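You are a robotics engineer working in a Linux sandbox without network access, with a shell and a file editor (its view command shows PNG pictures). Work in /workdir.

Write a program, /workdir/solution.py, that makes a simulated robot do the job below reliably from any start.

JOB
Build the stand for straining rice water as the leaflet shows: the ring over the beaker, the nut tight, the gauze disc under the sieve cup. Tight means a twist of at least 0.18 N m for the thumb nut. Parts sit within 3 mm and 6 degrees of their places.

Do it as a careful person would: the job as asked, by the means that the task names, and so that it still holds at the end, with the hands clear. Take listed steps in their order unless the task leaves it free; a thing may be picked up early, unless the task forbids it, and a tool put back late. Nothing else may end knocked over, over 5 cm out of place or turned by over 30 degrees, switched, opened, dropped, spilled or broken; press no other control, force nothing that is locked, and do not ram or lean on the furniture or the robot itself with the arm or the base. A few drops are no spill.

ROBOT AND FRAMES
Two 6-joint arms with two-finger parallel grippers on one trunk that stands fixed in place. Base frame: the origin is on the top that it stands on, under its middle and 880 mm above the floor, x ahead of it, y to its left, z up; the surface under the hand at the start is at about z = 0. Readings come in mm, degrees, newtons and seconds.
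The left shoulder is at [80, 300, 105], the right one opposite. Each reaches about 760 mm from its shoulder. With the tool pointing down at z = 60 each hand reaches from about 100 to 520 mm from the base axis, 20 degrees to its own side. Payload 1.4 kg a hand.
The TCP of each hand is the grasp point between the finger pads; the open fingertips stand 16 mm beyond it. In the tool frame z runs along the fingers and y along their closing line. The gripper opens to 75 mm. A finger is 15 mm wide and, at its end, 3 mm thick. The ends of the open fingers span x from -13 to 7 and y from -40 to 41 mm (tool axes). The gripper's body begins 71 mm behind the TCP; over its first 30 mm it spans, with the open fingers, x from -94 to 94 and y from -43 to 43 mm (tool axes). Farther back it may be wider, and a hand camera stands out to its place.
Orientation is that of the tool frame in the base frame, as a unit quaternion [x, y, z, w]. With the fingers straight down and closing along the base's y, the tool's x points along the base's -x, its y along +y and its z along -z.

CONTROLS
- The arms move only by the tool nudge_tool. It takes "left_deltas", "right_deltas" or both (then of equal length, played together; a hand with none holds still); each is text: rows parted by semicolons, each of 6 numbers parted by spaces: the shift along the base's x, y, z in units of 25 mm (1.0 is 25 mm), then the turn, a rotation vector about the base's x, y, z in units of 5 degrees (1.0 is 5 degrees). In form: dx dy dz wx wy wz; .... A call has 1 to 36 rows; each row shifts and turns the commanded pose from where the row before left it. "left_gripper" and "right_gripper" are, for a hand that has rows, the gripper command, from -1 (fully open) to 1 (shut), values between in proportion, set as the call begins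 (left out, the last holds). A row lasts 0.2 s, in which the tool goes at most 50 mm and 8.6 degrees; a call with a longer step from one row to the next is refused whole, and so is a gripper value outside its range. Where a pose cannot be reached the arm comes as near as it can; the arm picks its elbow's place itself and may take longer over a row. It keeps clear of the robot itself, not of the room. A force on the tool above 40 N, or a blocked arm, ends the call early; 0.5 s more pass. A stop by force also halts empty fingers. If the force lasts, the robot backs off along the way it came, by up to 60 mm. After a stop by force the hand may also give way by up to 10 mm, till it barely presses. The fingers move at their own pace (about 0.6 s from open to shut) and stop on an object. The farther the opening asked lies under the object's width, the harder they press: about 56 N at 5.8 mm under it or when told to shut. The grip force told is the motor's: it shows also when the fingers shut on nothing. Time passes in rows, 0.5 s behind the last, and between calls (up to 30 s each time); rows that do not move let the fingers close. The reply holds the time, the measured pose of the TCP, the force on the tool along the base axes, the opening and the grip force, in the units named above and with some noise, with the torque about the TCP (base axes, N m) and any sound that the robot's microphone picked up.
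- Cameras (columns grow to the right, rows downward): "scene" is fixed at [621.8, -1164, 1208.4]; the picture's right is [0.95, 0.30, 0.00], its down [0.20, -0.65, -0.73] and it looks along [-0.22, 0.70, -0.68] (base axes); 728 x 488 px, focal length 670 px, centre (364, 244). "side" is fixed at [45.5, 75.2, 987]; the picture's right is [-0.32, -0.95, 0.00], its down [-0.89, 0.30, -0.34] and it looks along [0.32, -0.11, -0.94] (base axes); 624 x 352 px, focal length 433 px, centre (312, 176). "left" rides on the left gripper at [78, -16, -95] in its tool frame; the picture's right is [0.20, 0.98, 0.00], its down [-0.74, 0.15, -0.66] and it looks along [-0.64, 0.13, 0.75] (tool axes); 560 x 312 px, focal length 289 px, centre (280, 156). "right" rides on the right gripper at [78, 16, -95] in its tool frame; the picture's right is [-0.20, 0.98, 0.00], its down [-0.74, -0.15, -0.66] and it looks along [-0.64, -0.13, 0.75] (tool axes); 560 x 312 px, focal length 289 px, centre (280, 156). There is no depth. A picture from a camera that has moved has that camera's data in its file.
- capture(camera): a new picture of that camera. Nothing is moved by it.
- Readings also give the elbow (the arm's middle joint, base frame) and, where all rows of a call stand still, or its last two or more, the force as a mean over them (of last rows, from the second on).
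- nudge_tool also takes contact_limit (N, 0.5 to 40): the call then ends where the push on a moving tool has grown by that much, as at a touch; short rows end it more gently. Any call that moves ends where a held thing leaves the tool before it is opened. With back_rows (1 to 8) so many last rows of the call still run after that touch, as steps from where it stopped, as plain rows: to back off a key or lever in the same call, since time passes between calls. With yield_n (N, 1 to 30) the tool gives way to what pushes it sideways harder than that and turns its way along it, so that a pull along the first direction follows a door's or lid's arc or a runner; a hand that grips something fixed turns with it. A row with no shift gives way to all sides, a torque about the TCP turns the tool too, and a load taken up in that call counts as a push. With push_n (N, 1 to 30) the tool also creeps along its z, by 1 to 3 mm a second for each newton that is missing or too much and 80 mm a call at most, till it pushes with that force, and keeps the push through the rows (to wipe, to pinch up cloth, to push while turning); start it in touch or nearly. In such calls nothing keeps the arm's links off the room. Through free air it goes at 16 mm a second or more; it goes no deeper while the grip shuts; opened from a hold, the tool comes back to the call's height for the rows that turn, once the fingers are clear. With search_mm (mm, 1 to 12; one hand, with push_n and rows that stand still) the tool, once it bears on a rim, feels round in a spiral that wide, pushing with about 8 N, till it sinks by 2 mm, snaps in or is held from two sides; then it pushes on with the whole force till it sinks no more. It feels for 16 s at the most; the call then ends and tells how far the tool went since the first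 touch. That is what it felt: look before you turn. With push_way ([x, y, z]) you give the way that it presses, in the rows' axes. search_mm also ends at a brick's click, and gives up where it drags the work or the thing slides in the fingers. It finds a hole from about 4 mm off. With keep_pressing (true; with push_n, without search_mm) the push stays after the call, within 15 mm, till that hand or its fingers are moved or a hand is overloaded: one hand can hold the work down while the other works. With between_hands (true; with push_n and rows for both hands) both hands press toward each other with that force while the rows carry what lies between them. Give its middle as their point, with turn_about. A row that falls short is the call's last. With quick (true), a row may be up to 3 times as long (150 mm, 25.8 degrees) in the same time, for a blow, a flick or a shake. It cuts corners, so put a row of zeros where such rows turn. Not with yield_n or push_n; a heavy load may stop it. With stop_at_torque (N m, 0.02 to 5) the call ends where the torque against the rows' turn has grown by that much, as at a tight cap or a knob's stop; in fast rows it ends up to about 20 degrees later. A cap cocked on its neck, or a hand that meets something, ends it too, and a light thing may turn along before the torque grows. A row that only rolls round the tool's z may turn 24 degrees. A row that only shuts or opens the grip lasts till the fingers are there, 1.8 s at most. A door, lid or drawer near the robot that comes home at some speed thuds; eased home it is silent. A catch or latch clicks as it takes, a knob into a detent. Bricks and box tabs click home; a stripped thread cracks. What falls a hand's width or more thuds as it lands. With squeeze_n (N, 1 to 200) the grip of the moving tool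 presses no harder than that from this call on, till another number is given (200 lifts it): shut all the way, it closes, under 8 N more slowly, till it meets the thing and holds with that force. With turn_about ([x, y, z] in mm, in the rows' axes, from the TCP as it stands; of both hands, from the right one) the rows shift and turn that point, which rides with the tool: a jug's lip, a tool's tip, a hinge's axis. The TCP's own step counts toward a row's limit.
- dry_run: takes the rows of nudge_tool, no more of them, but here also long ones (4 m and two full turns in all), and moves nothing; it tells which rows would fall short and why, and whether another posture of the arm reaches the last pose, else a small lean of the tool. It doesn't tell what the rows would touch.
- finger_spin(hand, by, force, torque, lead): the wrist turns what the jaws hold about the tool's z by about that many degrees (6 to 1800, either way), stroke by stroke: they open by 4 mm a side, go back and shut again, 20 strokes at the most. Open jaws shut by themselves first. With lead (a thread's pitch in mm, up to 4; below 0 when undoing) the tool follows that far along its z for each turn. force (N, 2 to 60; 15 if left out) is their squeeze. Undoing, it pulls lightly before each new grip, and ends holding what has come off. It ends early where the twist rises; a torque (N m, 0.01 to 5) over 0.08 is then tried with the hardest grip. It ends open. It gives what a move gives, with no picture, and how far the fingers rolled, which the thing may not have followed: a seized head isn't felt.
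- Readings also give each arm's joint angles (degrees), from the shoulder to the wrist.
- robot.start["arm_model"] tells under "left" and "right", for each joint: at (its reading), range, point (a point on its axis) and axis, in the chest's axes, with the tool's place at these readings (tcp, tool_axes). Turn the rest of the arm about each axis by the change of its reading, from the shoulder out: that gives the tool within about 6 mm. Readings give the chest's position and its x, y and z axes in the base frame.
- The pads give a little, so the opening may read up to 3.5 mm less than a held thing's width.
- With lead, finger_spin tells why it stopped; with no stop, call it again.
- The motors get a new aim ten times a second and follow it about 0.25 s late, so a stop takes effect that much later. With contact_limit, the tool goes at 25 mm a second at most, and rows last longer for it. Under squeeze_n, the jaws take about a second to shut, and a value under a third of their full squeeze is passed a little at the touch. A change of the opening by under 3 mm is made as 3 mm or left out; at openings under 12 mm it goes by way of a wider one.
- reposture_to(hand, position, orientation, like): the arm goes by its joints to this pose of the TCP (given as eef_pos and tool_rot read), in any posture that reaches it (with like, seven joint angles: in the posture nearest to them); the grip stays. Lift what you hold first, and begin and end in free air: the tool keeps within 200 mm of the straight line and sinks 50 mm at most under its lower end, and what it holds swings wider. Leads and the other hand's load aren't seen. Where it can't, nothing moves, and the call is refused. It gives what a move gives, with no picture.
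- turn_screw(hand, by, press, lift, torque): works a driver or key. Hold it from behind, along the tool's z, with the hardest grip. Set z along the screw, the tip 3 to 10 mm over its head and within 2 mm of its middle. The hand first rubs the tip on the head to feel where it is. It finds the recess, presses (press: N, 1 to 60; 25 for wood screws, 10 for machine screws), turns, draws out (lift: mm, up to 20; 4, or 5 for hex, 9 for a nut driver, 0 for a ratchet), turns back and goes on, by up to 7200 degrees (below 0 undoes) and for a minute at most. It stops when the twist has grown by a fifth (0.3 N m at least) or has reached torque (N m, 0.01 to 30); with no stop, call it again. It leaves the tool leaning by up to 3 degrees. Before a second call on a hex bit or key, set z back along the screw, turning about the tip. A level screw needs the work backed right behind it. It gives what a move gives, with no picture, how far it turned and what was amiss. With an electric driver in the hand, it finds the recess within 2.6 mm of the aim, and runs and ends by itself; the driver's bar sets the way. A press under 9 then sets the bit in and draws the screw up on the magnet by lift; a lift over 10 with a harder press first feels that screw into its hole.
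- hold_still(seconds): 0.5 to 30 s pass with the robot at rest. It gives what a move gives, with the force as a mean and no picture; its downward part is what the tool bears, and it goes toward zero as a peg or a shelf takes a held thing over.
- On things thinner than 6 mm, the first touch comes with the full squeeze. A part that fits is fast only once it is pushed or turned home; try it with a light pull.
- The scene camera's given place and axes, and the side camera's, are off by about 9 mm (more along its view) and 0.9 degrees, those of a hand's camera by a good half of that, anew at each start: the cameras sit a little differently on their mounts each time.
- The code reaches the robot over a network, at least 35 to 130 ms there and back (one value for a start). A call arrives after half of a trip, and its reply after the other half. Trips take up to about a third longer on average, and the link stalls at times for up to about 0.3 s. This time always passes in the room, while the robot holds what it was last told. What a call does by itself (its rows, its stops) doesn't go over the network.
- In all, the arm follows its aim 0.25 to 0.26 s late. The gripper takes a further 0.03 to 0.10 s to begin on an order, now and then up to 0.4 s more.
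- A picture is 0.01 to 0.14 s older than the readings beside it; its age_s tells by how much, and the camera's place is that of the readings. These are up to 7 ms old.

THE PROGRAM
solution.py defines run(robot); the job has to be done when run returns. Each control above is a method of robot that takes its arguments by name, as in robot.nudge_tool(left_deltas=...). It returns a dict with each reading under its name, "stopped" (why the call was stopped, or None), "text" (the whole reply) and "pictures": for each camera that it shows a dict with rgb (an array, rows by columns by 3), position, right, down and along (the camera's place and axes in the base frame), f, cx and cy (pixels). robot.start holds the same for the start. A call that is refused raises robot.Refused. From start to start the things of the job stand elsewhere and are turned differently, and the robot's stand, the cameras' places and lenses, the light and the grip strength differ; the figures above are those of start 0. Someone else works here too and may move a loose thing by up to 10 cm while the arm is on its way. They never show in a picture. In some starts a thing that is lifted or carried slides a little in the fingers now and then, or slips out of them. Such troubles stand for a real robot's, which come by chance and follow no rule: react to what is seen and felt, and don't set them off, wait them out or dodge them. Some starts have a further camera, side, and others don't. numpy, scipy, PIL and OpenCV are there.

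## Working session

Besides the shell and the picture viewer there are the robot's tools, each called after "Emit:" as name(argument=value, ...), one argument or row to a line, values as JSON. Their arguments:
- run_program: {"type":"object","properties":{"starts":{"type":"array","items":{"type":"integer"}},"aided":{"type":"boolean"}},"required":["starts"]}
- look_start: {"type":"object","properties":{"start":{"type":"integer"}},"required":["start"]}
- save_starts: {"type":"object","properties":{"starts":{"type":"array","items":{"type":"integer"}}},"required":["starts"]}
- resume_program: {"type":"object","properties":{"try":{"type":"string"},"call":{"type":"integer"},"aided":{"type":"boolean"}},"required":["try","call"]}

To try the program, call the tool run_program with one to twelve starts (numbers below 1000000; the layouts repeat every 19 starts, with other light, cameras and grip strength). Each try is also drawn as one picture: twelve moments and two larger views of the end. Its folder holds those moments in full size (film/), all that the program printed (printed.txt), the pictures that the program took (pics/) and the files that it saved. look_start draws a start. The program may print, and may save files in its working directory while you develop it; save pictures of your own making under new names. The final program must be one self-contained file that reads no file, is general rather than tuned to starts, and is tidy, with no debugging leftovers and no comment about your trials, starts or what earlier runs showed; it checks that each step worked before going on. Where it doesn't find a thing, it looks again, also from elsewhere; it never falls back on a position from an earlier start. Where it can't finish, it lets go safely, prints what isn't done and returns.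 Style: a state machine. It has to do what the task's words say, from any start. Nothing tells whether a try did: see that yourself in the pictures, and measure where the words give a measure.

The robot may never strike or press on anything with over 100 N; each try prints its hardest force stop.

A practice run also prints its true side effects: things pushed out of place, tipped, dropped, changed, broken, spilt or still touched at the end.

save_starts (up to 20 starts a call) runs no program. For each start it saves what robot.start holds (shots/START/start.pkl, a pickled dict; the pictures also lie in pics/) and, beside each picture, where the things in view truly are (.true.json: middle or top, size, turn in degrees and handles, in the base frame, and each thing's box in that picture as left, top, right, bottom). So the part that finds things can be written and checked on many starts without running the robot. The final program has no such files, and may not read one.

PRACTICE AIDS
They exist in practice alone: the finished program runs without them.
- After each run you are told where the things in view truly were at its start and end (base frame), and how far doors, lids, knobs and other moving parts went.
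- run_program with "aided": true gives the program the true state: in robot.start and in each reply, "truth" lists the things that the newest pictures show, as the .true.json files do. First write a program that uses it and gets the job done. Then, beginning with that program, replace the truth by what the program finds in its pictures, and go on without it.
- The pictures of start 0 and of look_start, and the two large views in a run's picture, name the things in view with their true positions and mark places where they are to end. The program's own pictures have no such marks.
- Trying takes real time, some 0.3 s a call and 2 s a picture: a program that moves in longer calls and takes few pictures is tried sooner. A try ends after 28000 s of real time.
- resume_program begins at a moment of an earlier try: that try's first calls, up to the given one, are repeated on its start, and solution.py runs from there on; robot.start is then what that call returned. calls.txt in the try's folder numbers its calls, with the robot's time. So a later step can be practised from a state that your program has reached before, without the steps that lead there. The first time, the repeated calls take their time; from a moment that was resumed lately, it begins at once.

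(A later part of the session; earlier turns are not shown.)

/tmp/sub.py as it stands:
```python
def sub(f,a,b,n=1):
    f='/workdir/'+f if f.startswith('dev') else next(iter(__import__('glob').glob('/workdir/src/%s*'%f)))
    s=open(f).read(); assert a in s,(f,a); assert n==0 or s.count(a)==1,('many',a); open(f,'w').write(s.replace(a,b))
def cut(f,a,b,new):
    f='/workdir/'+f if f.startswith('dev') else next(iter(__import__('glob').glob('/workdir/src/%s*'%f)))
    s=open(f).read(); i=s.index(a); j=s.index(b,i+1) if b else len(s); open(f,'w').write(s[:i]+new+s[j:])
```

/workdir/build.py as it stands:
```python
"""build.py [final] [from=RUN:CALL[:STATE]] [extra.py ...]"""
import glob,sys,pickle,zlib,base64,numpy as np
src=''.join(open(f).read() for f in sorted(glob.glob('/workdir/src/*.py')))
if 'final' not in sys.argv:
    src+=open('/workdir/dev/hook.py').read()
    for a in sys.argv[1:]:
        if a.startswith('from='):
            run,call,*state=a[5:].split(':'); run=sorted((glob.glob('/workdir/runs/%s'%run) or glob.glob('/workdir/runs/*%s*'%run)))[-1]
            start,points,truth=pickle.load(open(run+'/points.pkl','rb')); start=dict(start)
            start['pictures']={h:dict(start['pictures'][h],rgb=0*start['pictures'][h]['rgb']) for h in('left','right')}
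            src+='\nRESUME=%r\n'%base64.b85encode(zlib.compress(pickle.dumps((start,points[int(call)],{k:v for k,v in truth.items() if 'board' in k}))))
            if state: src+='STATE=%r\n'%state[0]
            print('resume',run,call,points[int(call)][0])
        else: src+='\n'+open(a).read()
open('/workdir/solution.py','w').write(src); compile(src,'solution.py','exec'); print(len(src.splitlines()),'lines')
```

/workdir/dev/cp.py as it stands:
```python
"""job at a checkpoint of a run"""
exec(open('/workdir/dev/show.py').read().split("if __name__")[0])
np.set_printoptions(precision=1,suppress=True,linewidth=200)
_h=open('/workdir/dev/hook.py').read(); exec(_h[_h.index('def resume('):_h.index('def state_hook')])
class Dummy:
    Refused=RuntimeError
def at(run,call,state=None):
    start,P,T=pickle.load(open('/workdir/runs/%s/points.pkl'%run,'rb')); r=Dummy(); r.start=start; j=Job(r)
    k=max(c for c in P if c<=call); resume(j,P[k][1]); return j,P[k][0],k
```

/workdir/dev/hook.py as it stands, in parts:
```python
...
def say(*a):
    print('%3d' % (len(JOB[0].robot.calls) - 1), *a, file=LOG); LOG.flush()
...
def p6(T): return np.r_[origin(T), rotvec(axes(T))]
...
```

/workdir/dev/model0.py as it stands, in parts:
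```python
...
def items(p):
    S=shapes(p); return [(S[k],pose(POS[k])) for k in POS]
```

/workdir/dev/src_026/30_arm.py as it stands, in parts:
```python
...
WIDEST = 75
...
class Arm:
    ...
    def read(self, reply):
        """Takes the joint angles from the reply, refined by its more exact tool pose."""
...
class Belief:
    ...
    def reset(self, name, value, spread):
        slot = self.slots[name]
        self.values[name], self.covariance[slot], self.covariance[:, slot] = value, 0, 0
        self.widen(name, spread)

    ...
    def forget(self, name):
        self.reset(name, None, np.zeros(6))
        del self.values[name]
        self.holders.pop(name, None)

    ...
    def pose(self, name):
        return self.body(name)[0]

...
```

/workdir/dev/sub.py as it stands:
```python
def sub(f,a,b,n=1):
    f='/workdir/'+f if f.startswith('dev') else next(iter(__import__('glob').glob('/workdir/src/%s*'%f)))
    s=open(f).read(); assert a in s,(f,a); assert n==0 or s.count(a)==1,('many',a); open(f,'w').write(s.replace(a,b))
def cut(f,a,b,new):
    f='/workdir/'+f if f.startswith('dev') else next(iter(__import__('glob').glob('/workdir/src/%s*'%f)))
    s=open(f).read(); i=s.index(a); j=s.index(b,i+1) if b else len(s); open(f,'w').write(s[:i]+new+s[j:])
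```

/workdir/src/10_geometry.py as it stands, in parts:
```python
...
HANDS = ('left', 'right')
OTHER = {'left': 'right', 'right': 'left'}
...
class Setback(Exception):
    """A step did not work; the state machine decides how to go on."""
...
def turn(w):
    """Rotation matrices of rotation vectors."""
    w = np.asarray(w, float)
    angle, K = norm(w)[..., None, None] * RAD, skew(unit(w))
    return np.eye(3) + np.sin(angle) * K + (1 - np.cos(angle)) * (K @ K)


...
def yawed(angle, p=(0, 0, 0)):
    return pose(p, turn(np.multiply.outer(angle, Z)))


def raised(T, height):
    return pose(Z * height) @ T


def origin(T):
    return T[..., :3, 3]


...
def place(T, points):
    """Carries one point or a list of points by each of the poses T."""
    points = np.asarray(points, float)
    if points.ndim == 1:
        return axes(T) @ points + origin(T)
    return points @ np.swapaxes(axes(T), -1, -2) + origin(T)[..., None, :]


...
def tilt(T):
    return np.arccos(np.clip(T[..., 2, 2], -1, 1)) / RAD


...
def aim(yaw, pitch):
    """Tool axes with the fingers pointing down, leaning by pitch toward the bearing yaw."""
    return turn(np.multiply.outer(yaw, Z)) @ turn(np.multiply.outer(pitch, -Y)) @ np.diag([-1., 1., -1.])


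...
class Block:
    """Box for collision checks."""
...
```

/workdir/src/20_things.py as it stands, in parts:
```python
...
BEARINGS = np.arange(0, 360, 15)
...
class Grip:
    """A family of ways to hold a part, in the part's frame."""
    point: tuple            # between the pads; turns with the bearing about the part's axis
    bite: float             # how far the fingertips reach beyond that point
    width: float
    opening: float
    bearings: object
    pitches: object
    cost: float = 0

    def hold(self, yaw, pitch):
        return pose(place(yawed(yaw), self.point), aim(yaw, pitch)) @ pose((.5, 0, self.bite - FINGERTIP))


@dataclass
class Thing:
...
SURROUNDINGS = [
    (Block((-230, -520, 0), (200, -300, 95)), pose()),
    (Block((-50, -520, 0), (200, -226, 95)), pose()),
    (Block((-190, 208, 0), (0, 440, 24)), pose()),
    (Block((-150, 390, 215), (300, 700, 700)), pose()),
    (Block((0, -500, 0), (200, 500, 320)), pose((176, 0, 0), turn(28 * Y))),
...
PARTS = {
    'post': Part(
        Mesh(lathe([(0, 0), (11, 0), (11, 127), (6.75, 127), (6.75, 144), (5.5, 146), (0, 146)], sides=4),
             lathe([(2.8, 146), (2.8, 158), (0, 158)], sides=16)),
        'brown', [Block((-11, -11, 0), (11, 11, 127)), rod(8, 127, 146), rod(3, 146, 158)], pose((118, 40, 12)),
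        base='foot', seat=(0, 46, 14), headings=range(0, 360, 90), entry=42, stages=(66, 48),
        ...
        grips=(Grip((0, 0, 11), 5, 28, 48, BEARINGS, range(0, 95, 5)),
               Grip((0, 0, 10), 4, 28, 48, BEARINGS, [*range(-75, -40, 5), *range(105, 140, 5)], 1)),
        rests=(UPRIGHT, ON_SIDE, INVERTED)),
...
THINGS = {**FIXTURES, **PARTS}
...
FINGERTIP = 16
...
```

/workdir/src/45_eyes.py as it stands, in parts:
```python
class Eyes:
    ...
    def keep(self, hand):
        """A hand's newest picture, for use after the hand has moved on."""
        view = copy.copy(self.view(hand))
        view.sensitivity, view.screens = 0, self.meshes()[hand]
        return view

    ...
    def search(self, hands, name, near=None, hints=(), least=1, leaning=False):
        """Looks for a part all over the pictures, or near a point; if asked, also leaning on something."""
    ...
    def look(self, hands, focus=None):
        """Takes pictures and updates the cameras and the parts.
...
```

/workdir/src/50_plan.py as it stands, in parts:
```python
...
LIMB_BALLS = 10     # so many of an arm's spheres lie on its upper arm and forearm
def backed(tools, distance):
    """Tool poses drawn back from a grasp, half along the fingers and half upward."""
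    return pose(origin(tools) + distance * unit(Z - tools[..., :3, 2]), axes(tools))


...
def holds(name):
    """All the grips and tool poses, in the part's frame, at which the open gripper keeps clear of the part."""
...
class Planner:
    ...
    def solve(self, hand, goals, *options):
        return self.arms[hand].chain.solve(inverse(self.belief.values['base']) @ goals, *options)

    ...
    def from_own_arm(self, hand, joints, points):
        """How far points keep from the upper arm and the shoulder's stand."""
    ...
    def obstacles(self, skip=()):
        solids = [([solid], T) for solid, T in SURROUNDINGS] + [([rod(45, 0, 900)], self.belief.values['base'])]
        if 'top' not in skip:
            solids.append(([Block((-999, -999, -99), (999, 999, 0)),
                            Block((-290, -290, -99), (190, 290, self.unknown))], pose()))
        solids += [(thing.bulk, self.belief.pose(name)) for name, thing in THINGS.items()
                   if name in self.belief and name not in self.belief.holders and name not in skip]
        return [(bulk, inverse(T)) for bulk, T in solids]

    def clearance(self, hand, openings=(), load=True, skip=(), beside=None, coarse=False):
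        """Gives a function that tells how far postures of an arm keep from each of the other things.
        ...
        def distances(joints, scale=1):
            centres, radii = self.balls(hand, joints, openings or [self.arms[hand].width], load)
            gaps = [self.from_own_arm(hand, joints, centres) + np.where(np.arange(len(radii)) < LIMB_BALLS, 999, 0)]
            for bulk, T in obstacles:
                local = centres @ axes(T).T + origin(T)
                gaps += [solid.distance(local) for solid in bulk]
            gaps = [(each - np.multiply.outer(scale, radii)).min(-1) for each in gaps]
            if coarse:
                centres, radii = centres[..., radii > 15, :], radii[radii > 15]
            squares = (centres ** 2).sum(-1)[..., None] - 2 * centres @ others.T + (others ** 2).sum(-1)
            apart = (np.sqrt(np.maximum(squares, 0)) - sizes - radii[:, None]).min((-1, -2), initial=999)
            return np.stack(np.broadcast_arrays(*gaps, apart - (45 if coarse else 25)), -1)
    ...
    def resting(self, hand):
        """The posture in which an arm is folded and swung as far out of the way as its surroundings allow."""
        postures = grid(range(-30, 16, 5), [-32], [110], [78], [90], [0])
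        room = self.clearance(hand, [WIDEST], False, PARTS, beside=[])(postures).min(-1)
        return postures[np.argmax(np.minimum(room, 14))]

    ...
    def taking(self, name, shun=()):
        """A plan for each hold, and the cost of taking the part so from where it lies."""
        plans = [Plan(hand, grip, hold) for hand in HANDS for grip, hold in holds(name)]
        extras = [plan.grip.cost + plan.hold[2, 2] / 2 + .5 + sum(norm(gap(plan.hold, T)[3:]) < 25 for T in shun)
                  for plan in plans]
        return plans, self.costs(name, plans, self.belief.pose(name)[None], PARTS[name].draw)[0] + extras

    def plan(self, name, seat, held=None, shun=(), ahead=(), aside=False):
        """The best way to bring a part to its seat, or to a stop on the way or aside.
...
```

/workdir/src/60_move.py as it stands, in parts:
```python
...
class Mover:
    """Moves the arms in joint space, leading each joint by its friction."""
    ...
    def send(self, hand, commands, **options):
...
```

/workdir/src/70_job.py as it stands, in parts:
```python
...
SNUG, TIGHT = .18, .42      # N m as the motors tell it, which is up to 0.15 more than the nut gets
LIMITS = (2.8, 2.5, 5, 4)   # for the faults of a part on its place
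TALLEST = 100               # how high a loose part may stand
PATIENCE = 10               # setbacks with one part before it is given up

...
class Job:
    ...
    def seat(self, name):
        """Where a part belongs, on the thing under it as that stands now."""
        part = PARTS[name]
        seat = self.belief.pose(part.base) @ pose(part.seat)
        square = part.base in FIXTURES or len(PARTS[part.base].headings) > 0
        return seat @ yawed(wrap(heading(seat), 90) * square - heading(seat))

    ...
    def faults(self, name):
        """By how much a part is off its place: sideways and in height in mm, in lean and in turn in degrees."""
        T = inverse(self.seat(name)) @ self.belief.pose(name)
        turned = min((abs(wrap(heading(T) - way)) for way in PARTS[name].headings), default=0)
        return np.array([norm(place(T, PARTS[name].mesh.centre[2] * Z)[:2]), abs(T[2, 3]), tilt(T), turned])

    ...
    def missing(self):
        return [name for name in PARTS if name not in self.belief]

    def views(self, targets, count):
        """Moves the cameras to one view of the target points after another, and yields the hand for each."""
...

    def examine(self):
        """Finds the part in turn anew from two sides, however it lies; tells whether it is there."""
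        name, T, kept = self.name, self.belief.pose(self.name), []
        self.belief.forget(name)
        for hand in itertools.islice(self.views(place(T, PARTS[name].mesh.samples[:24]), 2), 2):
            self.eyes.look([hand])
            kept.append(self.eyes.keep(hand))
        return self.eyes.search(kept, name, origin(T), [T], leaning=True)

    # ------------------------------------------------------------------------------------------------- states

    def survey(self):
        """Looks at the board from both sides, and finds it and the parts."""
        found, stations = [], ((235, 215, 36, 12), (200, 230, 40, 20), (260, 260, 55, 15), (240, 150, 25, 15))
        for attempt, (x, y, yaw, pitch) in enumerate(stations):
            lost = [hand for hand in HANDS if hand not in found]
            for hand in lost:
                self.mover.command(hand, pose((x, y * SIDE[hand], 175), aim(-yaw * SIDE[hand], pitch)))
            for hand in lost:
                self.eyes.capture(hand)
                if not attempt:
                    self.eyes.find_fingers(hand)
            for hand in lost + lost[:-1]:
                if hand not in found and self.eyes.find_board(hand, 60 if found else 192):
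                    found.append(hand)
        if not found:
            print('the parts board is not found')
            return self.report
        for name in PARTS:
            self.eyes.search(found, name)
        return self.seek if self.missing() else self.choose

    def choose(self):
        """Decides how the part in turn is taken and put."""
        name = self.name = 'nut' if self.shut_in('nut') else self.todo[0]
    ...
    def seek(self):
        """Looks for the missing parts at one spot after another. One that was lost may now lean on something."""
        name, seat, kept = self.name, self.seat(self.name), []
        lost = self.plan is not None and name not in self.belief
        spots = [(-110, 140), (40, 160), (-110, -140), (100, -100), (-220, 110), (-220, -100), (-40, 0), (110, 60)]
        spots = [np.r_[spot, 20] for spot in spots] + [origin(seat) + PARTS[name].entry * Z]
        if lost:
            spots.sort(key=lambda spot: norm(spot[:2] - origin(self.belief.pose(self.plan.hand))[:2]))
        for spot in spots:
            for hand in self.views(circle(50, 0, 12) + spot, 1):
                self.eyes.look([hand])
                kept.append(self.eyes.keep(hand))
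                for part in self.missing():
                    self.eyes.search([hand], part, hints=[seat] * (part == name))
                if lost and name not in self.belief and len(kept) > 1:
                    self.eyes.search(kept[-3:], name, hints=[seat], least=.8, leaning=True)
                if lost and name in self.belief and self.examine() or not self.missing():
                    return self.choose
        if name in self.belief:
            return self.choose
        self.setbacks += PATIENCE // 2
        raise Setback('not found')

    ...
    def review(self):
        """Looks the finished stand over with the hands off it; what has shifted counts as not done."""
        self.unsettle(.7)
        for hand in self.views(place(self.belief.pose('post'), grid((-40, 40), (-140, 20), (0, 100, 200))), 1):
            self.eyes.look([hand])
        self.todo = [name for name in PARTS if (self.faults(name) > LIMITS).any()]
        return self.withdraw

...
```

```bash
cd /workdir && ./L 027_start9 120 150 170; echo; ./L 027_start2 750 790 170; echo; ./L 027_start37 157 170 220
```

```text
120 look r ring True at [-100.2 50.1 20.1 -0.1 0 -0.1] TRUE [-100 1 30] t0 y-90.0 err [-0.3 -0.4 0.2] t0 | fix=0.55 ring=0.45(1.5)
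120 search ring True [-100.2 49.9 20.1 -0.2 -0.2 -0.2] TRUE [-100 1 30] t0 y-90.0 err [-0.4 -0.6 0.3] t0 | ring=0.44(1.5) ring=0.13(0.4) ring=0.45(1.5) ring=0.08(0.3) rin
120 == grasp ['ring'] t=251.3
122 jaws r (50,) 50.9
123 line r off [-0.3 0.7 0.9 0 -0.3 0] F [0.8 0.3 2.5] w 50.9
123 trim True 0 [-0.3 0.7 0.9 0 -0.3 0]
124 look r ring True at [-100.3 49.8 20.3 -0.2 0 0] TRUE [-100 1 30] t0 y-90.0 err [-0.2 -0.6 0.4] t0 | fix=0.55 ring=0.45(1.5)
126 line r off [-2.3 1 -0.2 -0.1 0.1 0.3] F [0.3 -0.3 2] w 50.9
128 trim True 2 [1 -0.4 0.2 0.2 0.3 0]
129 jaws r (0, 50) 27.6
129 == lift ['ring'] t=263.6
130 line r off [-0.7 -2 -3.8 -0.5 0.4 0.1] F [-0.5 -0.1 -1.9] w 27.4
131 look r ring True misfit [-121.5 1.6 -106.9 -0.7 0.5 -0.4] slip [0.1 0 -0.2 0.4 0.1 0.1] TRUE [-101 -2 56] t1 y-90.0 err [-0.2 0.1 0.7] t1 | fix=0.64 ring=0.48(1.6)
131 == carry ['ring'] t=265.8
131 plan right pitch 35 bearing 90 > 91 
131 route r 3 to [20 41 220] [43 29 49 77 64 -42]
133 STOPPED stopped in row 15 (right hand): the held thing left the tool; the commanded pose is now the measured one
133 SOUND heard: thud
134 == recover ['ring'] t=272.9
135 jaws r (50,) 50.2
136 line r off [1.5 0.3 -0.9 0 -0.2 0] F [-2.7 -2.1 -2.8] w 50.2
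138 jaws r (75,) 75.0
138 == seek ['ring'] t=278.1
138 route l 2 to [-117 263 200] [15 -32 110 78 90 0]
140 route r 2 to [-114 -252 201] [15 -32 110 78 90 0]
142 route l 2 to [-101 137 142] [18 -5 113 78 66 76]
144 look l None None | fix=0.53
144 search ring False | ring=0.08(0.3) ring=0.04(0.1) ring=0.05(0.2) ring=0.08(0.3) ring=0.09(0.3) ring=0.06(0.2)
144 route l 2 to [-117 263 200] [15 -32 110 78 90 0]
146 == recover ['ring'] t=303.7
146 == seek ['ring'] t=303.7
146 == abandon ['ring'] t=303.7
150 == report ['ring'] t=311.0

750 line l off [1.6 1.9 -0.5 0.5 -0.2 0.3] F [-1.2 1.3 0.4] w 40.0
750 trim True 0 [1.7 2 -0.5 0.5 -0.2 0.3]
751 look l lid True at [-123.1 -148.8 12.1 -0.6 -0.4 0.3] TRUE [-123 -147 28] t0 y7.0 err [-0.2 -1.6 -0.4] t1 | fix=0.45 lid=0.46(1.4)
753 line l off [0.1 3.6 -1.1 0.2 0 0] F [-1.1 1.2 1.5] w 40.0
754 trim True 1 [0.4 -0.3 1.7 -0.9 0 -0.2]
755 jaws l (0, 30) 16.4
755 == lift ['lid'] t=1260.5
756 line l off [-0.2 1.4 -5.1 0.6 0.2 0] F [0.3 0.6 -2.6] w 16.4
757 look l lid True misfit [-142.3 -116.5 -181.5 -1 -0.2 0.3] slip [0.6 0.5 0.2 -0.4 0.3 0.1] TRUE [-122 -145 47] t1 y7.0 err [-0.7 -1.4 0.2] t0 | fix=0.36 fix=0.37 lid=0
757 == carry ['lid'] t=1262.5
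757 plan left pitch 45 bearing -60 > -60 
757 route l 3 to [16 -25 271] [51 23 51 62 83 -7]
759 STOPPED stopped in row 7 (left hand): the held thing left the tool; the commanded pose is now the measured one
760 == recover ['lid'] t=1267.8
761 jaws l (40,) 40.0
762 line l off [-0.2 -0.6 0.1 0 0 0] F [1 -0.9 -1.5] w 40.0
764 jaws l (75,) 75.0
764 == seek ['lid'] t=1272.9
764 route l 3 to [-115 310 200] [15 -32 110 78 90 0]
766 route r 4 to [-116 -204 201] [15 -32 110 78 90 0]
768 route l 2 to [-204 9 147] [78 14 83 70 83 -26]
771 look l None None | fix=0.49
771 search lid True [-112.8 -151.4 12.1 0.1 0 -0.1] TRUE [-112 -152 28] t0 y10.0 err [-0.8 0.5 -0.4] t0 | lid=0.12(0.4) lid=0.14(0.4) lid=0.12(0.4) lid=0.30(0.9) lid=0.05
771 route l 2 to [-115 310 200] [15 -32 110 78 90 0]
773 search lid False | lid=0.00(0.0) lid=0.00(0.0) lid=0.00(0.0) lid=0.00(0.0) lid=0.00(0.0) lid=0.00(0.0)
773 route l 2 to [-81 103 147] [52 6 92 68 84 -22]
776 look l None None | fix=0.55
776 search lid True [-112 -143.5 16.4 2.4 -0.1 1.2] TRUE [-112 -152 28] t0 y10.0 err [-0.1 7.9 3.9] t2 | lid=0.23(0.5) lid=0.48(1.5) lid=0.11(0.2) lid=0.14(0.3) lid=0.00(
776 route l 2 to [-115 310 200] [15 -32 110 78 90 0]
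778 search lid False | lid=0.00(0.0) lid=0.00(0.0) lid=0.00(0.0) lid=0.00(0.0) lid=0.00(0.0) lid=0.00(0.0)
778 route l 3 to [-10 17 263] [50 21 51 74 84 -8]
781 look l None None | fix=0.65
781 search lid False | lid=0.13(0.0)
781 search lid True [-112.5 -151.9 11.9 0.1 0 -0.4] TRUE [-112 -152 28] t0 y10.0 err [-0.5 0.1 -0.6] t0 | lid=0.63(1.9) lid=0.23(0.7) lid=0.25(0.8) lid=0.62(1.9) lid=0.62
781 route l 3 to [-115 310 200] [15 -32 110 78 90 0]
783 search lid False | lid=0.00(0.0) lid=0.00(0.0) lid=0.00(0.0) lid=0.00(0.0) lid=0.00(0.0) lid=0.00(0.0)
783 route l 3 to [-204 219 147] [62 -29 120 79 79 -42]
786 look l None None | fix=0.49
786 search lid True [-111.4 -149.5 12 0 0 -0.5] TRUE [-112 -152 28] t0 y10.0 err [0.6 2.5 -0.5] t0 | lid=0.15(0.4) lid=0.30(0.9) lid=0.19(0.4) lid=0.21(0.5) lid=0.18(0.4)
786 route l 3 to [-115 310 200] [15 -32 110 78 90 0]
788 search lid False | lid=0.00(0.0) lid=0.00(0.0) lid=0.00(0.0) lid=0.00(0.0) lid=0.00(0.0) lid=0.00(0.0)
788 route l 3 to [-191 172 164] [61 -11 104 82 92 31]

157 look lr ring True at [19.7 45.2 153.3 1.6 -0.2 0] TRUE [20 -5 162] t2 y-90.0 err [-0.3 0.4 -0.1] t2 | fix=0.43 fix=0.53 ring=0.52(1.7)
157 DONE ring [0.2 0 1.1 0.8] TRUE [20 -5 162] t2 y-90.0 err [-0.3 0.4 -0.1] t2
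157 == advance ['ring'] t=271.9
157 route l 2 to [-175 312 202] [15 -32 110 78 90 0]
159 route r 3 to [-187 -328 202] [-30 -32 110 78 90 0]
161 == choose ['ring'] t=285.0
161 plan right pitch 30 bearing 46 > 44 
161 == approach ['nut'] t=285.0
161 route r 2 to [131 -40 148] [22 40 47 65 78 -21]
164 look r nut None at [156.4 -13.3 11.5 -0.1 0.4 0.9] TRUE [161 -11 14] t90 y106.0 err [-4.6 -2.3 5.5] t0 | fix=0.64
164 route r 3 to [145 -25 70] [23 42 61 49 79 -20]
167 look r nut True at [158.6 -13.6 9 -0.4 0.3 2.3] TRUE [161 -11 14] t90 y106.0 err [-2.4 -2.5 3] t1 | fix=0.46 nut=0.23(0.8) nut=0.30(1.0)
167 search nut True [153.5 -12.5 14 -13 89.2 13] TRUE [161 -11 14] t90 y106.0 err [0.2 0.8 0] t90 | nut=0.40(1.3) nut=0.33(1.1) nut=0.35(1.2) nut=0.35(1.2) nut=0.35(1.2) nut=0.27(0.9)
167 == choose ['nut'] t=297.4
167 == recover ['nut'] t=297.4
167 == seek ['nut'] t=297.4
167 route r 3 to [-16 -147 146] [17 9 90 67 87 -12]
169 look r None None | fix=0.42
169 search nut True [152.7 -12.8 13.8 -11.4 89.5 11.4] TRUE [161 -11 14] t90 y106.0 err [-0.6 0.2 -0.2] t90 | nut=0.47(1.6) nut=0.49(1.6) nut=0.47(1.6) nut=0.48(1.6) nut=0.35(1.2) nut=0.26(0.9)
169 route r 3 to [-187 -328 202] [-30 -32 110 78 90 0]
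```

```bash
cd /workdir && export OMP_NUM_THREADS=1 OPENBLAS_NUM_THREADS=1 && ./L 027_start18 0 135 150 | grep -E "search nut|plan|==|DONE" | head -30; ./L 027_start37 0 10 150 | grep nut; ./L 027_start18 596 640 200 | grep -v route; grep -n "def aim" -A8 src/10_geometry.py; grep -n "def bearing" -A6 src/10_geometry.py
```

```text
 0 == survey ['post'] t=0.0
 4 search nut True [153.5 -14.8 13.8 -22.2 88 22.2] TRUE [161 -11 14] t90 y106.0 err [-0.5 0 -0.2] t90 | nut=0.50(1.7) nut=0.41(1.4) nut=0.42(1.4) nut
 4 == choose ['post'] t=2.5
 4 plan right pitch 40 bearing 0 > 0 
 4 == approach ['post'] t=2.5
 10 == grasp ['post'] t=45.3
 19 == lift ['post'] t=57.1
 21 == carry ['post'] t=59.6
 21 plan right pitch 39 bearing -4 > 0 
 24 == align ['post'] t=67.0
 35 == insert ['post'] t=75.4
 46 == release ['post'] t=87.8
 50 == check ['post'] t=93.6
 52 DONE post [0.1 0.4 0.2 1.1] TRUE [20 46 105] t0 y-90.0 err [-0.1 -0.1 0.4] t0
 52 == advance ['post'] t=93.6
 56 == choose ['post'] t=109.0
 56 plan right pitch 115 bearing 19 > 45 STOP [-85.7 104.3 25.8 -35.2 84.9 35.2]
 56 == approach ['nut'] t=109.0
 62 search nut True [151.8 -13.1 15.5 -13.3 88 13.3] TRUE [161 -11 14] t90 y106.0 err [-1.6 0.2 1.7] t89 | nut=0.34(1.1) nut=0.47(1.6) nut=0.48(1.6) n
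 62 == grasp ['nut'] t=127.0
 76 == lift ['nut'] t=145.2
 78 == carry ['nut'] t=147.2
 78 plan right pitch 115 bearing 18 > 46 STOP [-85.7 104.3 25.8 -35.2 84.9 35.2]
 81 == set_down ['nut'] t=165.8
 88 == release ['nut'] t=172.8
 93 == check ['nut'] t=178.7
 94 == choose ['nut'] t=178.7
 94 plan right pitch 35 bearing 59 > 60 
 94 == approach ['beaker'] t=178.7
 97 == grasp ['beaker'] t=185.6
 4 search nut True [154.4 -13.8 12.1 0 0 0] TRUE [161 -11 14] t90 y106.0 err [-6.6 -2.8 6.1] t0 | nut=0.47(1.6) nut=0.37(1.2) nut=0.43(1.4) nut=0.37(1
597 line r off [0.7 -0.4 0.2 -0.3 0 -0.3] F [-0.7 -0.1 1.4] w 25.8
597 trim True 0 [0.8 -0.5 0.2 -0.3 0 -0.3]
598 look r cup True at [-81.1 130.4 12.1 0.1 0 -81.9] TRUE [-78 108 29] t0 y-81.0 err [0 0.5 0] t0 | fix=0.55 cup=0.57(1.7)
599 line r off [0.8 -0.7 -0.4 -0.2 0 0] F [-0.7 0.8 0.5] w 25.8
599 trim True 0 [0.8 -0.8 -0.5 -0.2 0 0]
601 jaws r (0, 35) 3.4
601 == lift ['cup'] t=1004.5
602 line r off [0.1 -1.9 -2.8 -0.2 0.2 -0.2] F [-0.3 -0.8 -1.9] w 3.4
603 look r cup True misfit [-101 158 -151.5 -0.9 -0.2 8.2] slip [-1.4 0.6 -1.3 0.1 -0.3 -0.2] TRUE [-79 106 51] t0 y-81.0 err [1.1 0.6 0.5] t0 | fix=0.51 cup=0.57(1.7)
603 == carry ['cup'] t=1006.4
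603 plan right pitch 30 bearing 53 > 45 
607 == align ['cup'] t=1020.9
609 look lr cup True misfit [-1.6 -1.8 29.3 -0.4 1.1 -0.2] slip [0.3 0.1 -0.1 0 0.1 0.1] TRUE [17 -54 233] t1 y-90.0 err [1.1 0.7 -0.7] t1 | fix=0.47 fix=0.54 cup=0.55(1.7)
611 line r off [0 0.8 -1.9 -0.2 0.6 0.1] F [3.1 1.9 2.3] w 3.4
613 trim True 2 [0 0.1 -0.1 -0.4 0.4 -0.5]
615 look lr cup True misfit [-0.8 -0.8 17.1 -0.5 0.5 -0.6] slip [0.3 0 -0.1 0.1 0.1 0.2] TRUE [17 -53 221] t0 y-90.0 err [1.5 0.6 -0.9] t0 | fix=0.45 fix=0.54 cup=0.55(1.7)
615 == insert ['cup'] t=1026.0
618 dip/press ((9.128736677959154), 4) [1.3 1.2 5 -1.7 1.9 -0.6]
619 line r off [-0.5 -0.1 1 0.2 -0.1 0.2] F [2.8 2.4 2.1] w 3.4
621 dip/press (4,) [-1.2 -0.5 -0.4 0.2 -0.2 0.3]
623 look lr cup True misfit [0.1 -0.2 -0.1 -0.2 0 0.3] slip [0.2 0 -0.1 0.2 0.1 0.1] TRUE [17 -53 203] t1 y-89.0 err [1.5 0.5 -0.6] t1 | fix=0.47 fix=0.58 cup=0.60(1.8)
623 == centre ['cup'] t=1033.5
625 trim True 2 [0 0.3 0.3 0.4 -0.2 0.1]
625 == release ['cup'] t=1035.9
626 jaws r (26,) 26.2
627 line r off [0 -0.5 0 -0.1 0.1 0.2] F [-2.3 -1.2 -2.9] w 26.2
629 jaws r (75,) 74.9
629 == check ['cup'] t=1041.2
631 look lr cup True at [20.9 -29.8 185.9 0.8 0.6 -93.8] TRUE [18 -53 203] t1 y-94.0 err [1.4 0.9 -0.5] t1 | fix=0.51 fix=0.58 cup=0.58(1.8) cup=0.59 cup=0.59
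631 DONE cup [1.3 0.1 0.1 3.8] TRUE [18 -53 203] t1 y-94.0 err [1.4 0.9 -0.5] t1
631 == advance ['cup'] t=1041.2
635 == choose ['cup'] t=1053.7
635 plan left pitch 50 bearing -46 > -49 
635 == approach ['lid'] t=1053.7
638 look l lid None at [-109.3 -159.7 12.1 -0.5 -0.1 -0.5] TRUE [-109 -159 28] t0 y-178.0 err [-0.4 -0.6 -0.4] t1 | fix=0.46
136:def aim(yaw, pitch):
137-    """Tool axes with the fingers pointing down, leaning by pitch toward the bearing yaw."""
138-    return turn(np.multiply.outer(yaw, Z)) @ turn(np.multiply.outer(pitch, -Y)) @ np.diag([-1., 1., -1.])
139-
140-
141-def grid(*ranges):
142-    return np.array(list(itertools.product(*ranges)), float)
143-
144-
127:def bearing(tool):
128-    """The way that a tool leans, or would lean, seen from above."""
129-    return np.arctan2(-tool[..., 0, 1], tool[..., 1, 1]) / RAD
130-
131-
132-def wrap(angle, period=360):
133-    return (angle + period / 2) % period - period / 2
```

```bash
cd /workdir && export OMP_NUM_THREADS=1 OPENBLAS_NUM_THREADS=1 && cat > /tmp/e.py <<'EOF'
exec(open('/workdir/dev/sub.py').read())
sub('20',"""    cost: float = 0

    def hold(self, yaw, pitch):
        return pose(place(yawed(yaw), self.point), aim(yaw, pitch)) @ pose((.5, 0, self.bite - FINGERTIP))
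""","""    cost: float = 0
    roll: float = 0         # about the fingers; without it they close at right angles to the part's axis

    def hold(self, yaw, pitch):
        return (pose(place(yawed(yaw), self.point), aim(yaw, pitch)) @ yawed(self.roll)
                @ pose((.5, 0, self.bite - FINGERTIP)))
""")
sub('20',"""[*range(-75, -40, 5), *range(105, 140, 5)], 1)),""","""[*range(-75, -40, 5), *range(105, 140, 5)], 1),
               *(Grip((0, 0, 8), 3, 16, 36, BEARINGS, [90], 1.5, roll) for roll in (90, -90))),""")
sub('50',"""        if 'top' not in skip:
            solids.append(([Block((-999, -999, -99), (999, 999, 0)),
                            Block((-290, -290, -99), (190, 290, self.unknown))], pose()))
""","""        if 'top' not in skip:
            solids.append(([Block((-999, -999, -99), (999, 999, 0)),
                            Block((-195, -250, -99), (190, 290, self.unknown))], pose()))
""")
EOF
python3 /tmp/e.py; sed -n 1,60p src/30_arm.py | head -5; cat > /tmp/t.py <<'EOF'
exec(open('/workdir/dev/cp.py').read())
import time
j,st,k=at('027_start37',161)
j.belief.reset('nut',pose((153.5,-12.5,14),turn([-13,89.2,13])),np.ones(6))
plans,cost=j.planner.taking('nut')
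for i in np.argsort(cost)[:8]:
    p=plans[i]; T=j.belief.pose('nut')@p.hold
    print(p.hand,p.grip.roll,'lean %.0f'%tilt(T@pose(R=np.diag([-1,1,-1.]))),T[:3,2].round(2),T[:3,0].round(2),cost[i].round(2))
t=time.time(); p=j.planner.plan('nut',j.seat('nut')); print(p.hand,p.grip.roll,p.stop,time.time()-t)
EOF
python3 build.py; python3 /tmp/t.py
```

```text
# -------------------------------------------------------------------------------------------------------- arms

# how far a command leads a joint that slides down or up its range, and what each degree of the shoulder's lean adds
2361 lines
left 0 lean 90 [-1.  -0.3 -0. ] [-0. -0.  1.] inf
left 0 lean 85 [-0.9 -0.3 -0.1] [-0.1 -0.   1. ] inf
left 0 lean 80 [-0.9 -0.3 -0.2] [-0.2 -0.1  1. ] inf
left 0 lean 75 [-0.9 -0.3 -0.3] [-0.2 -0.1  1. ] inf
left 0 lean 70 [-0.9 -0.3 -0.3] [-0.3 -0.1  0.9] inf
left 0 lean 65 [-0.9 -0.3 -0.4] [-0.4 -0.1  0.9] inf
left 0 lean 60 [-0.8 -0.2 -0.5] [-0.5 -0.1  0.9] inf
left 0 lean 55 [-0.8 -0.2 -0.6] [-0.6 -0.2  0.8] infTraceback (most recent call last):
  File "/tmp/t.py", line 9, in <module>
    t=time.time(); p=j.planner.plan('nut',j.seat('nut')); print(p.hand,p.grip.roll,p.stop,time.time()-t)
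                     ~~~~~~~~~~~~~~^^^^^^^^^^^^^^^^^^^^^
  File "/workdir/src/50_plan.py", line 255, in plan
    raise Setback('no way to grip and place it')
Setback: no way to grip and place it
```

```bash
cd /workdir && export OMP_NUM_THREADS=1 OPENBLAS_NUM_THREADS=1 && cat > /tmp/t.py <<'EOF'
exec(open('/workdir/dev/cp.py').read())
import time
j,st,k=at('027_start37',161); P=j.planner
j.belief.reset('nut',pose((153.5,-12.5,14),turn([-13,89.2,13])),np.ones(6))
names=['own']+['sur%d'%i for i in range(len(SURROUNDINGS))]+['trunk','top','unk']+[n+str(i) for n,t in THINGS.items() if n in j.belief and n!='nut' for i in range(len(t.bulk))]+['other']
out=[]
for h in HANDS:
  for g,hold in holds('nut'):
    T=j.belief.pose('nut')@hold
    if T[2,2]>-.25: continue
    q,m=P.solve(h,np.array([T,backed(T,35),raised(T,25)]))
    if m.min()<3: continue
    room=P.clearance(h,[g.width,g.opening],False,['nut'],[P.resting(OTHER[h])],True)(q).min(0)
    out.append((room.min(),h,g.roll,T[:3,2].round(2),T[:3,0].round(2),m.min().round(),[(names[i],int(room[i])) for i in np.argsort(room)[:3]]))
for o in sorted(out,key=lambda o:-o[0])[:14]: print(*o[1:])
EOF
python3 /tmp/t.py
```

```text
right 0 [ 0.4  0.6 -0.8] [-0.9 -0.  -0.4] 42.0 [('beaker0', -15), ('sur4', -10), ('unk', -4)]
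right 0 [ 0.4  0.7 -0.6] [-0.9  0.2 -0.4] 44.0 [('foot0', -18), ('sur4', -18), ('foot2', -13)]
right 0 [ 0.3  0.3 -0.9] [-0.9 -0.2 -0.3] 6.0 [('beaker0', -18), ('sur4', -13), ('ring2', -12)]
right 0 [ 0.3  0.6 -0.8] [-0.9 -0.1 -0.4] 30.0 [('sur4', -19), ('beaker0', -8), ('unk', -4)]
right 0 [ 0.4  0.6 -0.7] [-0.9  0.  -0.5] 48.0 [('beaker0', -21), ('foot2', -15), ('foot0', -11)]
right 0 [ 0.3  0.3 -0.9] [-0.9 -0.1 -0.4] 24.0 [('beaker0', -24), ('sur4', -4), ('ring2', -3)]
right 0 [ 0.3  0.7 -0.6] [-0.9  0.1 -0.4] 46.0 [('sur4', -26), ('top', -9), ('unk', -9)]
left 0 [ 0.5 -0.5 -0.7] [-0.8 -0.5 -0.2] 45.0 [('beaker0', -27), ('post0', -26), ('foot1', -22)]
right 0 [ 0.5  0.7 -0.5] [-0.9  0.2 -0.5] 36.0 [('foot0', -27), ('foot2', -24), ('beaker0', -21)]
right 0 [ 0.2  0.6 -0.8] [-0.9 -0.1 -0.3] 15.0 [('sur4', -28), ('top', -4), ('unk', -4)]
right 0 [ 0.5  0.6 -0.7] [-0.8  0.1 -0.6] 39.0 [('beaker0', -28), ('foot2', -27), ('foot0', -22)]
right 0 [ 0.4  0.4 -0.8] [-0.9 -0.1 -0.5] 37.0 [('beaker0', -28), ('foot2', -3), ('ring2', -3)]
left 0 [ 0.4 -0.4 -0.8] [-0.9 -0.4 -0.2] 5.0 [('beaker0', -30), ('post0', -14), ('ring2', -13)]
left 0 [ 0.2 -0.7 -0.7] [-1.  -0.3 -0. ] 4.0 [('sur4', -31), ('post0', -14), ('unk', -8)]
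```

View /workdir/runs/027_start37/film.png

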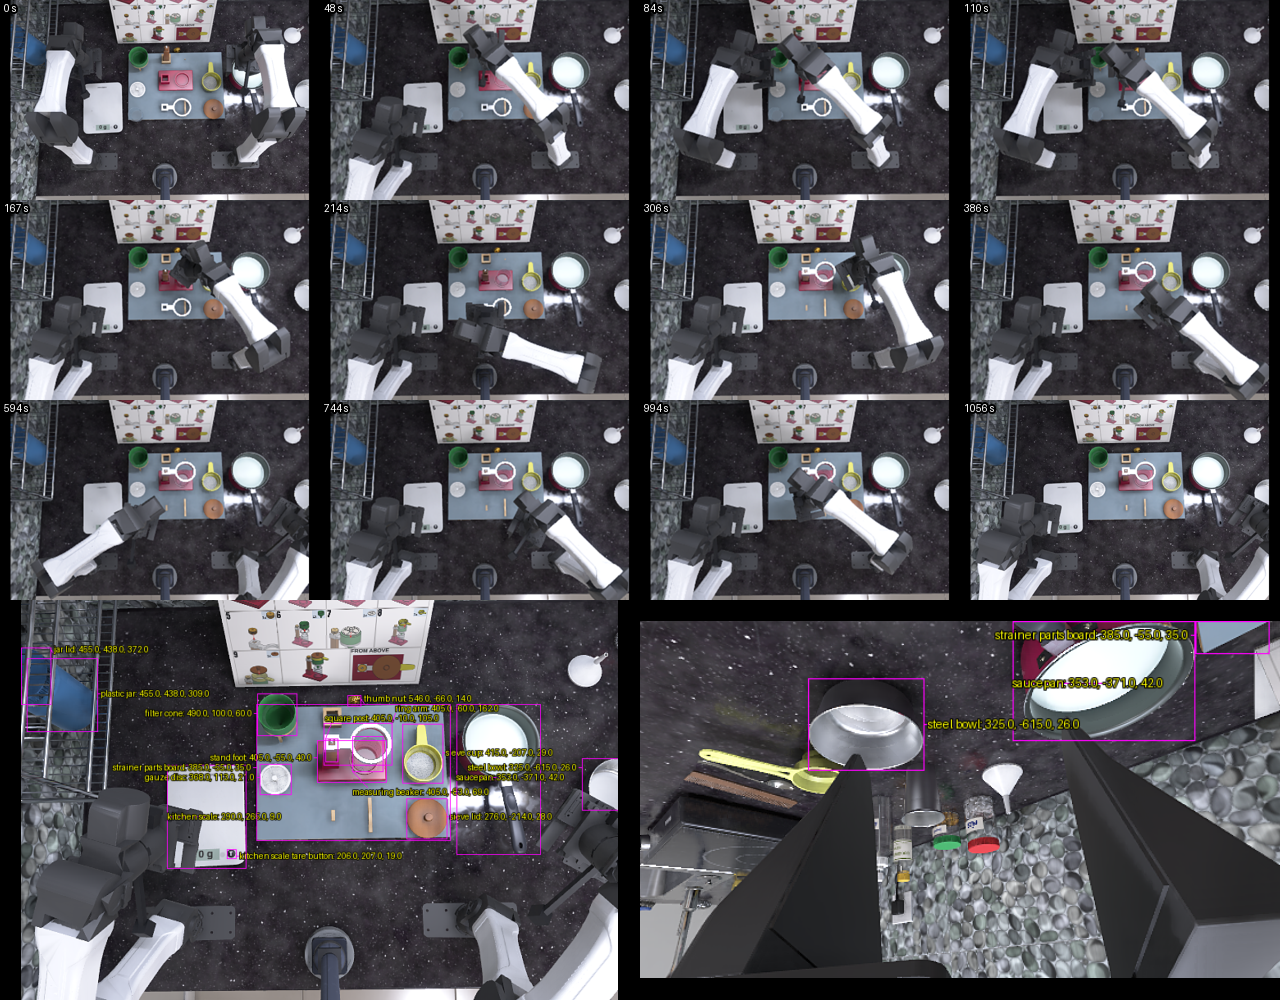

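```bash
cd /workdir && export OMP_NUM_THREADS=1 OPENBLAS_NUM_THREADS=1 && cat > /tmp/e.py <<'EOF'
exec(open('/workdir/dev/sub.py').read())
sub('50',"""            solids.append(([Block((-999, -999, -99), (999, 999, 0)),
                            Block((-195, -250, -99), (190, 290, self.unknown))], pose()))
""","""            solids.append(([Block((-999, -999, -99), (999, 999, 0))], pose()))
""")
sub('50',"""            gaps = [self.from_own_arm(hand, joints, centres) + np.where(np.arange(len(radii)) < LIMB_BALLS, 999, 0)]
""","""            limbs = np.where(np.arange(len(radii)) < LIMB_BALLS, 999, 0)
            gaps = [self.from_own_arm(hand, joints, centres) + limbs, centres[..., 2] - self.unknown + limbs]
""")
sub('70',"""LIMITS = (2.8, 2.5, 5, 4)   # for the faults of a part on its place
TALLEST = 100               # how high a loose part may stand
""","""ALLOWED = (3, 3, 6, 6)      # faults of a part on its place
LIMITS = (2.8, 2.5, 5, 4)   # faults at which it is put anew
TALLEST = 90                # how high a loose part may stand
""")
sub('70',"""        self.todo = [name for name in PARTS if (self.faults(name) > LIMITS).any()]""","""        self.todo = [name for name in PARTS if (self.faults(name) > ALLOWED).any()]""")
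cut('70',"    def examine(self):","    # ------------------------------------------------------------------------------------------------- states",'''    def examine(self, name, kept, leaning):
        """Finds a part anew, in kept pictures and from two more sides; tells whether it is there."""
        T, kept = self.belief.pose(name), list(kept)
        self.belief.forget(name)
        for hand in itertools.islice(self.views(place(T, PARTS[name].mesh.samples[:24]), 2), 2):
            self.eyes.look([hand])
            kept.append(self.eyes.keep(hand))
        return self.eyes.search(kept, name, origin(T), [T], leaning=leaning)

''')
sub('70',"""                if lost and name in self.belief and self.examine() or not self.missing():
""","""                if lost and name in self.belief:
                    self.examine(name, kept[-1:], True)
                if not self.missing():
""")
sub('70',"""            self.eyes.search(found, name)
        return self.seek if self.missing() else self.choose
""","""            self.eyes.search(found, name)
        if 'nut' in self.belief and origin(self.belief.pose('nut'))[0] > 100:     # too far off to tell how it lies
            self.examine('nut', map(self.eyes.keep, found), False)
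        return self.seek if self.missing() else self.choose
""")
EOF
python3 /tmp/e.py; grep -n "def seek" -A24 src/70_job.py; grep -n "def forget" -B1 -A8 src/30_arm.py; ./L 027_start2 0 12 200 | cut -c1-140;  ./L 027_start9 0 22 200 | cut -c1-140
```

```text
197:    def seek(self):
198-        """Looks for the missing parts at one spot after another. One that was lost may now lean on something."""
199-        name, seat, kept = self.name, self.seat(self.name), []
200-        lost = self.plan is not None and name not in self.belief
201-        spots = [(-110, 140), (40, 160), (-110, -140), (100, -100), (-220, 110), (-220, -100), (-40, 0), (110, 60)]
202-        spots = [np.r_[spot, 20] for spot in spots] + [origin(seat) + PARTS[name].entry * Z]
203-        if lost:
204-            spots.sort(key=lambda spot: norm(spot[:2] - origin(self.belief.pose(self.plan.hand))[:2]))
205-        for spot in spots:
206-            for hand in self.views(circle(50, 0, 12) + spot, 1):
207-                self.eyes.look([hand])
208-                kept.append(self.eyes.keep(hand))
209-                for part in self.missing():
210-                    self.eyes.search([hand], part, hints=[seat] * (part == name))
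211-                if lost and name not in self.belief and len(kept) > 1:
212-                    self.eyes.search(kept[-3:], name, hints=[seat], least=.8, leaning=True)
213-                if lost and name in self.belief:
214-                    self.examine(name, kept[-1:], True)
215-                if not self.missing():
216-                    return self.choose
217-        if name in self.belief:
218-            return self.choose
219-        self.setbacks += PATIENCE // 2
220-        raise Setback('not found')
221-
154-
155:    def forget(self, name):
156-        self.reset(name, None, np.zeros(6))
157-        del self.values[name]
158-        self.holders.pop(name, None)
159-
160-    def shift(self, step):
161-        for name, value in self.values.items():
162-            part = step[self.slots[name]]
163-            self.values[name] = moved(value, part) if value.ndim == 2 else value + part
 0 == survey ['post'] t=0.0
 4 search post True [117.9 39.9 12 -0.1 -0.1 0.2] TRUE [118 40 91] t0 y-90.0 err [-0.2 0 0] t0 | post=0.31(0.9) post=0.35(1.0) post=0.23(0.0
 4 search beaker True [-93 134.2 12.2 0 -0.1 0.5] TRUE [-93 134 55] t0 y61.0 err [0 0.2 -0.3] t0 | beak=0.47(1.9) beak=0.16(0.3) beak=0.16(0
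 4 search ring True [-100.2 50.1 20 -0.1 0 -0.1] TRUE [-100 0 30] t0 y-90.0 err [-0.3 0.6 0] t0 | ring=0.48(1.6) ring=0.10(0.3) ring=0.10(0.
 4 search nut True [143.5 -100.3 12 0 0 0] TRUE [145 -100 20] t0 y62.0 err [-1.5 -0.3 0] t0 | nut=0.37(1.2) nut=0.41(1.4) nut=0.43(1.4) nut=
 4 search cone True [105 155.3 14.1 -0.1 0 -0.1] TRUE [105 155 60] t0 y-90.0 err [0 0.3 0.1] t0 | cone=0.10(0.3) cone=0.13(0.4) cone=0.21(0.
 4 search disc True [-2.9 155.1 12.1 0.1 0 0] TRUE [-3 155 21] t0 y-90.0 err [0.1 0.1 0.1] t0 | disc=0.58(1.9) disc=0.09(0.3) disc=0.13(0.4)
 4 search cup True [7.7 -152 12 0 0 -0.1] TRUE [30 -152 29] t0 y0.0 err [-0.2 -0.1 0] t0 | cup=0.67(2.0) cup=0.65(2.0) cup=0.66(2.0) cup=0.5
 4 search lid False | lid=0.07(0.2) lid=0.11(0.2) lid=0.09(0.2)
 4 == seek ['post'] t=2.5
 4 route r 2 to [-114 -245 201] [0 -32 110 78 90 0]
 5 route l 2 to [-191 172 164] [61 -11 104 82 93 32]
 7 look l None None | fix=0.51
 7 search lid True [-123.2 -147.9 12 -0.1 0 -0.7] TRUE [-123 -147 28] t0 y7.0 err [-0.2 -0.8 -0.5] t0 | lid=0.67(2.0) lid=0.08(0.2) lid=0.18
 7 == choose ['post'] t=40.5
 7 plan right pitch 30 bearing 0 > 0 
 7 == approach ['post'] t=40.5
 7 route l 3 to [-114 310 201] [15 -32 110 78 90 0]
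 9 route r 3 to [97 40 189] [41 37 42 78 109 37]
 11 look r post True at [117.8 40 12 0 -0.2 -0.9] TRUE [118 40 91] t0 y-90.0 err [-0.5 -0.1 0] t0 | fix=0.58 post=0.47(1.4)
 11 route r 2 to [107 40 150] [41 35 55 67 109 37]
 0 == survey ['post'] t=0.0
 4 search post True [117.9 39.9 12 -0.2 0 -0.1] TRUE [118 40 91] t0 y-90.0 err [-0.1 0.1 0] t0 | post=0.04(0.0) post=0.00(0.0) post=0.11(0.3
 4 search beaker False | beak=0.08(0.0) beak=0.10(0.0) beak=0.07(0.1) beak=0.13(0.4) beak=0.12(0.3) beak=0.11(0.2)
 4 search ring True [-100.1 49.9 20 0 0 0] TRUE [-100 0 30] t0 y-90.0 err [-0.2 0.5 0.1] t0 | ring=0.32(1.1) ring=0.15(0.5) ring=0.10(0.3) r
 4 search nut True [125.2 -72.9 11.8 0 0 0] TRUE [125 -73 20] t0 y14.0 err [0.2 0.1 -0.2] t0 | nut=0.40(1.3) nut=0.35(1.2) nut=0.32(1.1) nut
 4 search cone True [104.9 155.4 14 0.1 0.6 0] TRUE [105 155 60] t0 y-90.0 err [0.4 0.4 0] t1 | cone=0.11(0.3) cone=0.07(0.2) cone=0.19(0.6)
 4 search disc True [-3 155.3 12.1 0 -0.1 0] TRUE [-3 155 21] t0 y-90.0 err [0 0.3 0.1] t0 | disc=0.46(1.5) disc=0.12(0.4) disc=0.08(0.3) di
 4 search cup True [8.5 -152 11.9 -0.1 0 0.4] TRUE [30 -152 29] t0 y0.0 err [0.6 0.1 -0.1] t0 | cup=0.63(1.9) cup=0.57(1.7) cup=0.56(1.7) cu
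 4 search lid True [-151.9 -129.5 12.8 -1.1 -17.9 -0.7] TRUE [-156 -129 26] t20 y-93.0 err [-0.7 -0.2 1.5] t18 | lid=0.23(0.7) lid=0.70(2.1)
 4 == seek ['post'] t=2.5
 4 route r 2 to [-115 -252 201] [15 -32 110 78 90 0]
 5 route l 2 to [-107 162 141] [60 -3 108 83 103 -59]
 7 look l None None | fix=0.47
 7 search beaker False | beak=0.08(0.0) beak=0.07(0.1) beak=0.09(0.0) beak=0.08(0.0)
 7 route l 2 to [-109 305 201] [0 -32 110 78 90 0]
 9 route l 2 to [-74 146 149] [39 -7 105 70 99 37]
 12 look l None None | fix=0.51
 12 search beaker False | 
 12 route l 2 to [-109 305 201] [0 -32 110 78 90 0]
 14 route r 2 to [0 -143 148] [29 5 94 67 90 -1]
 16 look r None None | fix=0.56
 16 search beaker False | 
 16 route r 2 to [-115 -252 200] [15 -32 110 78 90 0]
 18 route r 2 to [-140 -43 148] [62 -1 99 69 98 31]
 21 look r None None | fix=0.56
 21 search beaker True [-140.9 149.8 12.1 0.1 -0.1 -0.7] TRUE [-141 149 55] t0 y-18.0 err [0 0.7 -0.4] t0 | beak=0.44(1.8) beak=0.18(0.7) be
 21 == choose ['post'] t=84.1
 21 plan left pitch 25 bearing 0 > 0 
 21 == approach ['post'] t=84.1
 21 route r 2 to [-131 -377 200] [-30 -32 110 78 90 0]
```

```bash
cd /workdir && export OMP_NUM_THREADS=1 OPENBLAS_NUM_THREADS=1 && cat > /tmp/e.py <<'EOF'
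exec(open('/workdir/dev/sub.py').read())
sub('70','''    def examine(self, name, kept, leaning):
        """Finds a part anew, in kept pictures and from two more sides; tells whether it is there."""
        T, kept = self.belief.pose(name), list(kept)
''','''    def examine(self, kept, leaning):
        """Finds the part in turn anew, in kept pictures and from two more sides."""
        name, T = self.name, self.belief.pose(self.name)
''')
sub('70',"""        return self.eyes.search(kept, name, origin(T), [T], leaning=leaning)""","""        self.eyes.search(kept, name, origin(T), [T], leaning=leaning)""")
sub('70',"self.examine(name, kept[-1:], True)","self.examine(kept[-1:], True)")
sub('70',"""        if 'nut' in self.belief and origin(self.belief.pose('nut'))[0] > 100:     # too far off to tell how it lies
            self.examine('nut', map(self.eyes.keep, found), False)
""","""        if not self.missing() and origin(self.belief.pose('nut'))[0] > 130:     # too far off to tell how it lies
            self.name = 'nut'
            self.examine([self.eyes.keep(hand) for hand in found], False)
""")
EOF
python3 /tmp/e.py; cat > dev/drop.py <<'EOF'
def setup(job):
    rng = np.random.default_rng(int(abs(job.robot.start['left_eef_pos'][1]) * 1000 + job.robot.start['right_eef_pos'][2] * 77))
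    left = set(globals().get('DROPS', PARTS)); old = Mover.follow
    def follow(self, hand, path, *a, **k):
        import inspect
        names = [f.function for f in inspect.stack()[:7]]
        if job.name in left and job.belief.holders.get(job.name) == hand and 'carry' in names and 'travel' in names:
            left.discard(job.name); share = rng.uniform(.25, .85); old(self, hand, path[:max(int(share * len(path)), 2)], free=False)
            say('DROP', job.name, '%.2f' % share, p6(job.belief.pose(job.name))); print('dropping', job.name, origin(job.belief.pose(job.name)).round())
            w = self.arms[hand].width
            self.send(hand, [self.arms[hand].command] * 3, **{hand + '_gripper': float(max(1 - 2 * (w + 10) / WIDEST, -1))})
            self.send(hand, [self.arms[hand].command] * 2, **{hand + '_gripper': 1.})
            raise Setback('injected')
        return old(self, hand, path, *a, **k)
    Mover.follow = follow
EOF
python3 build.py dev/drop.py
```

```text
2383 lines
```

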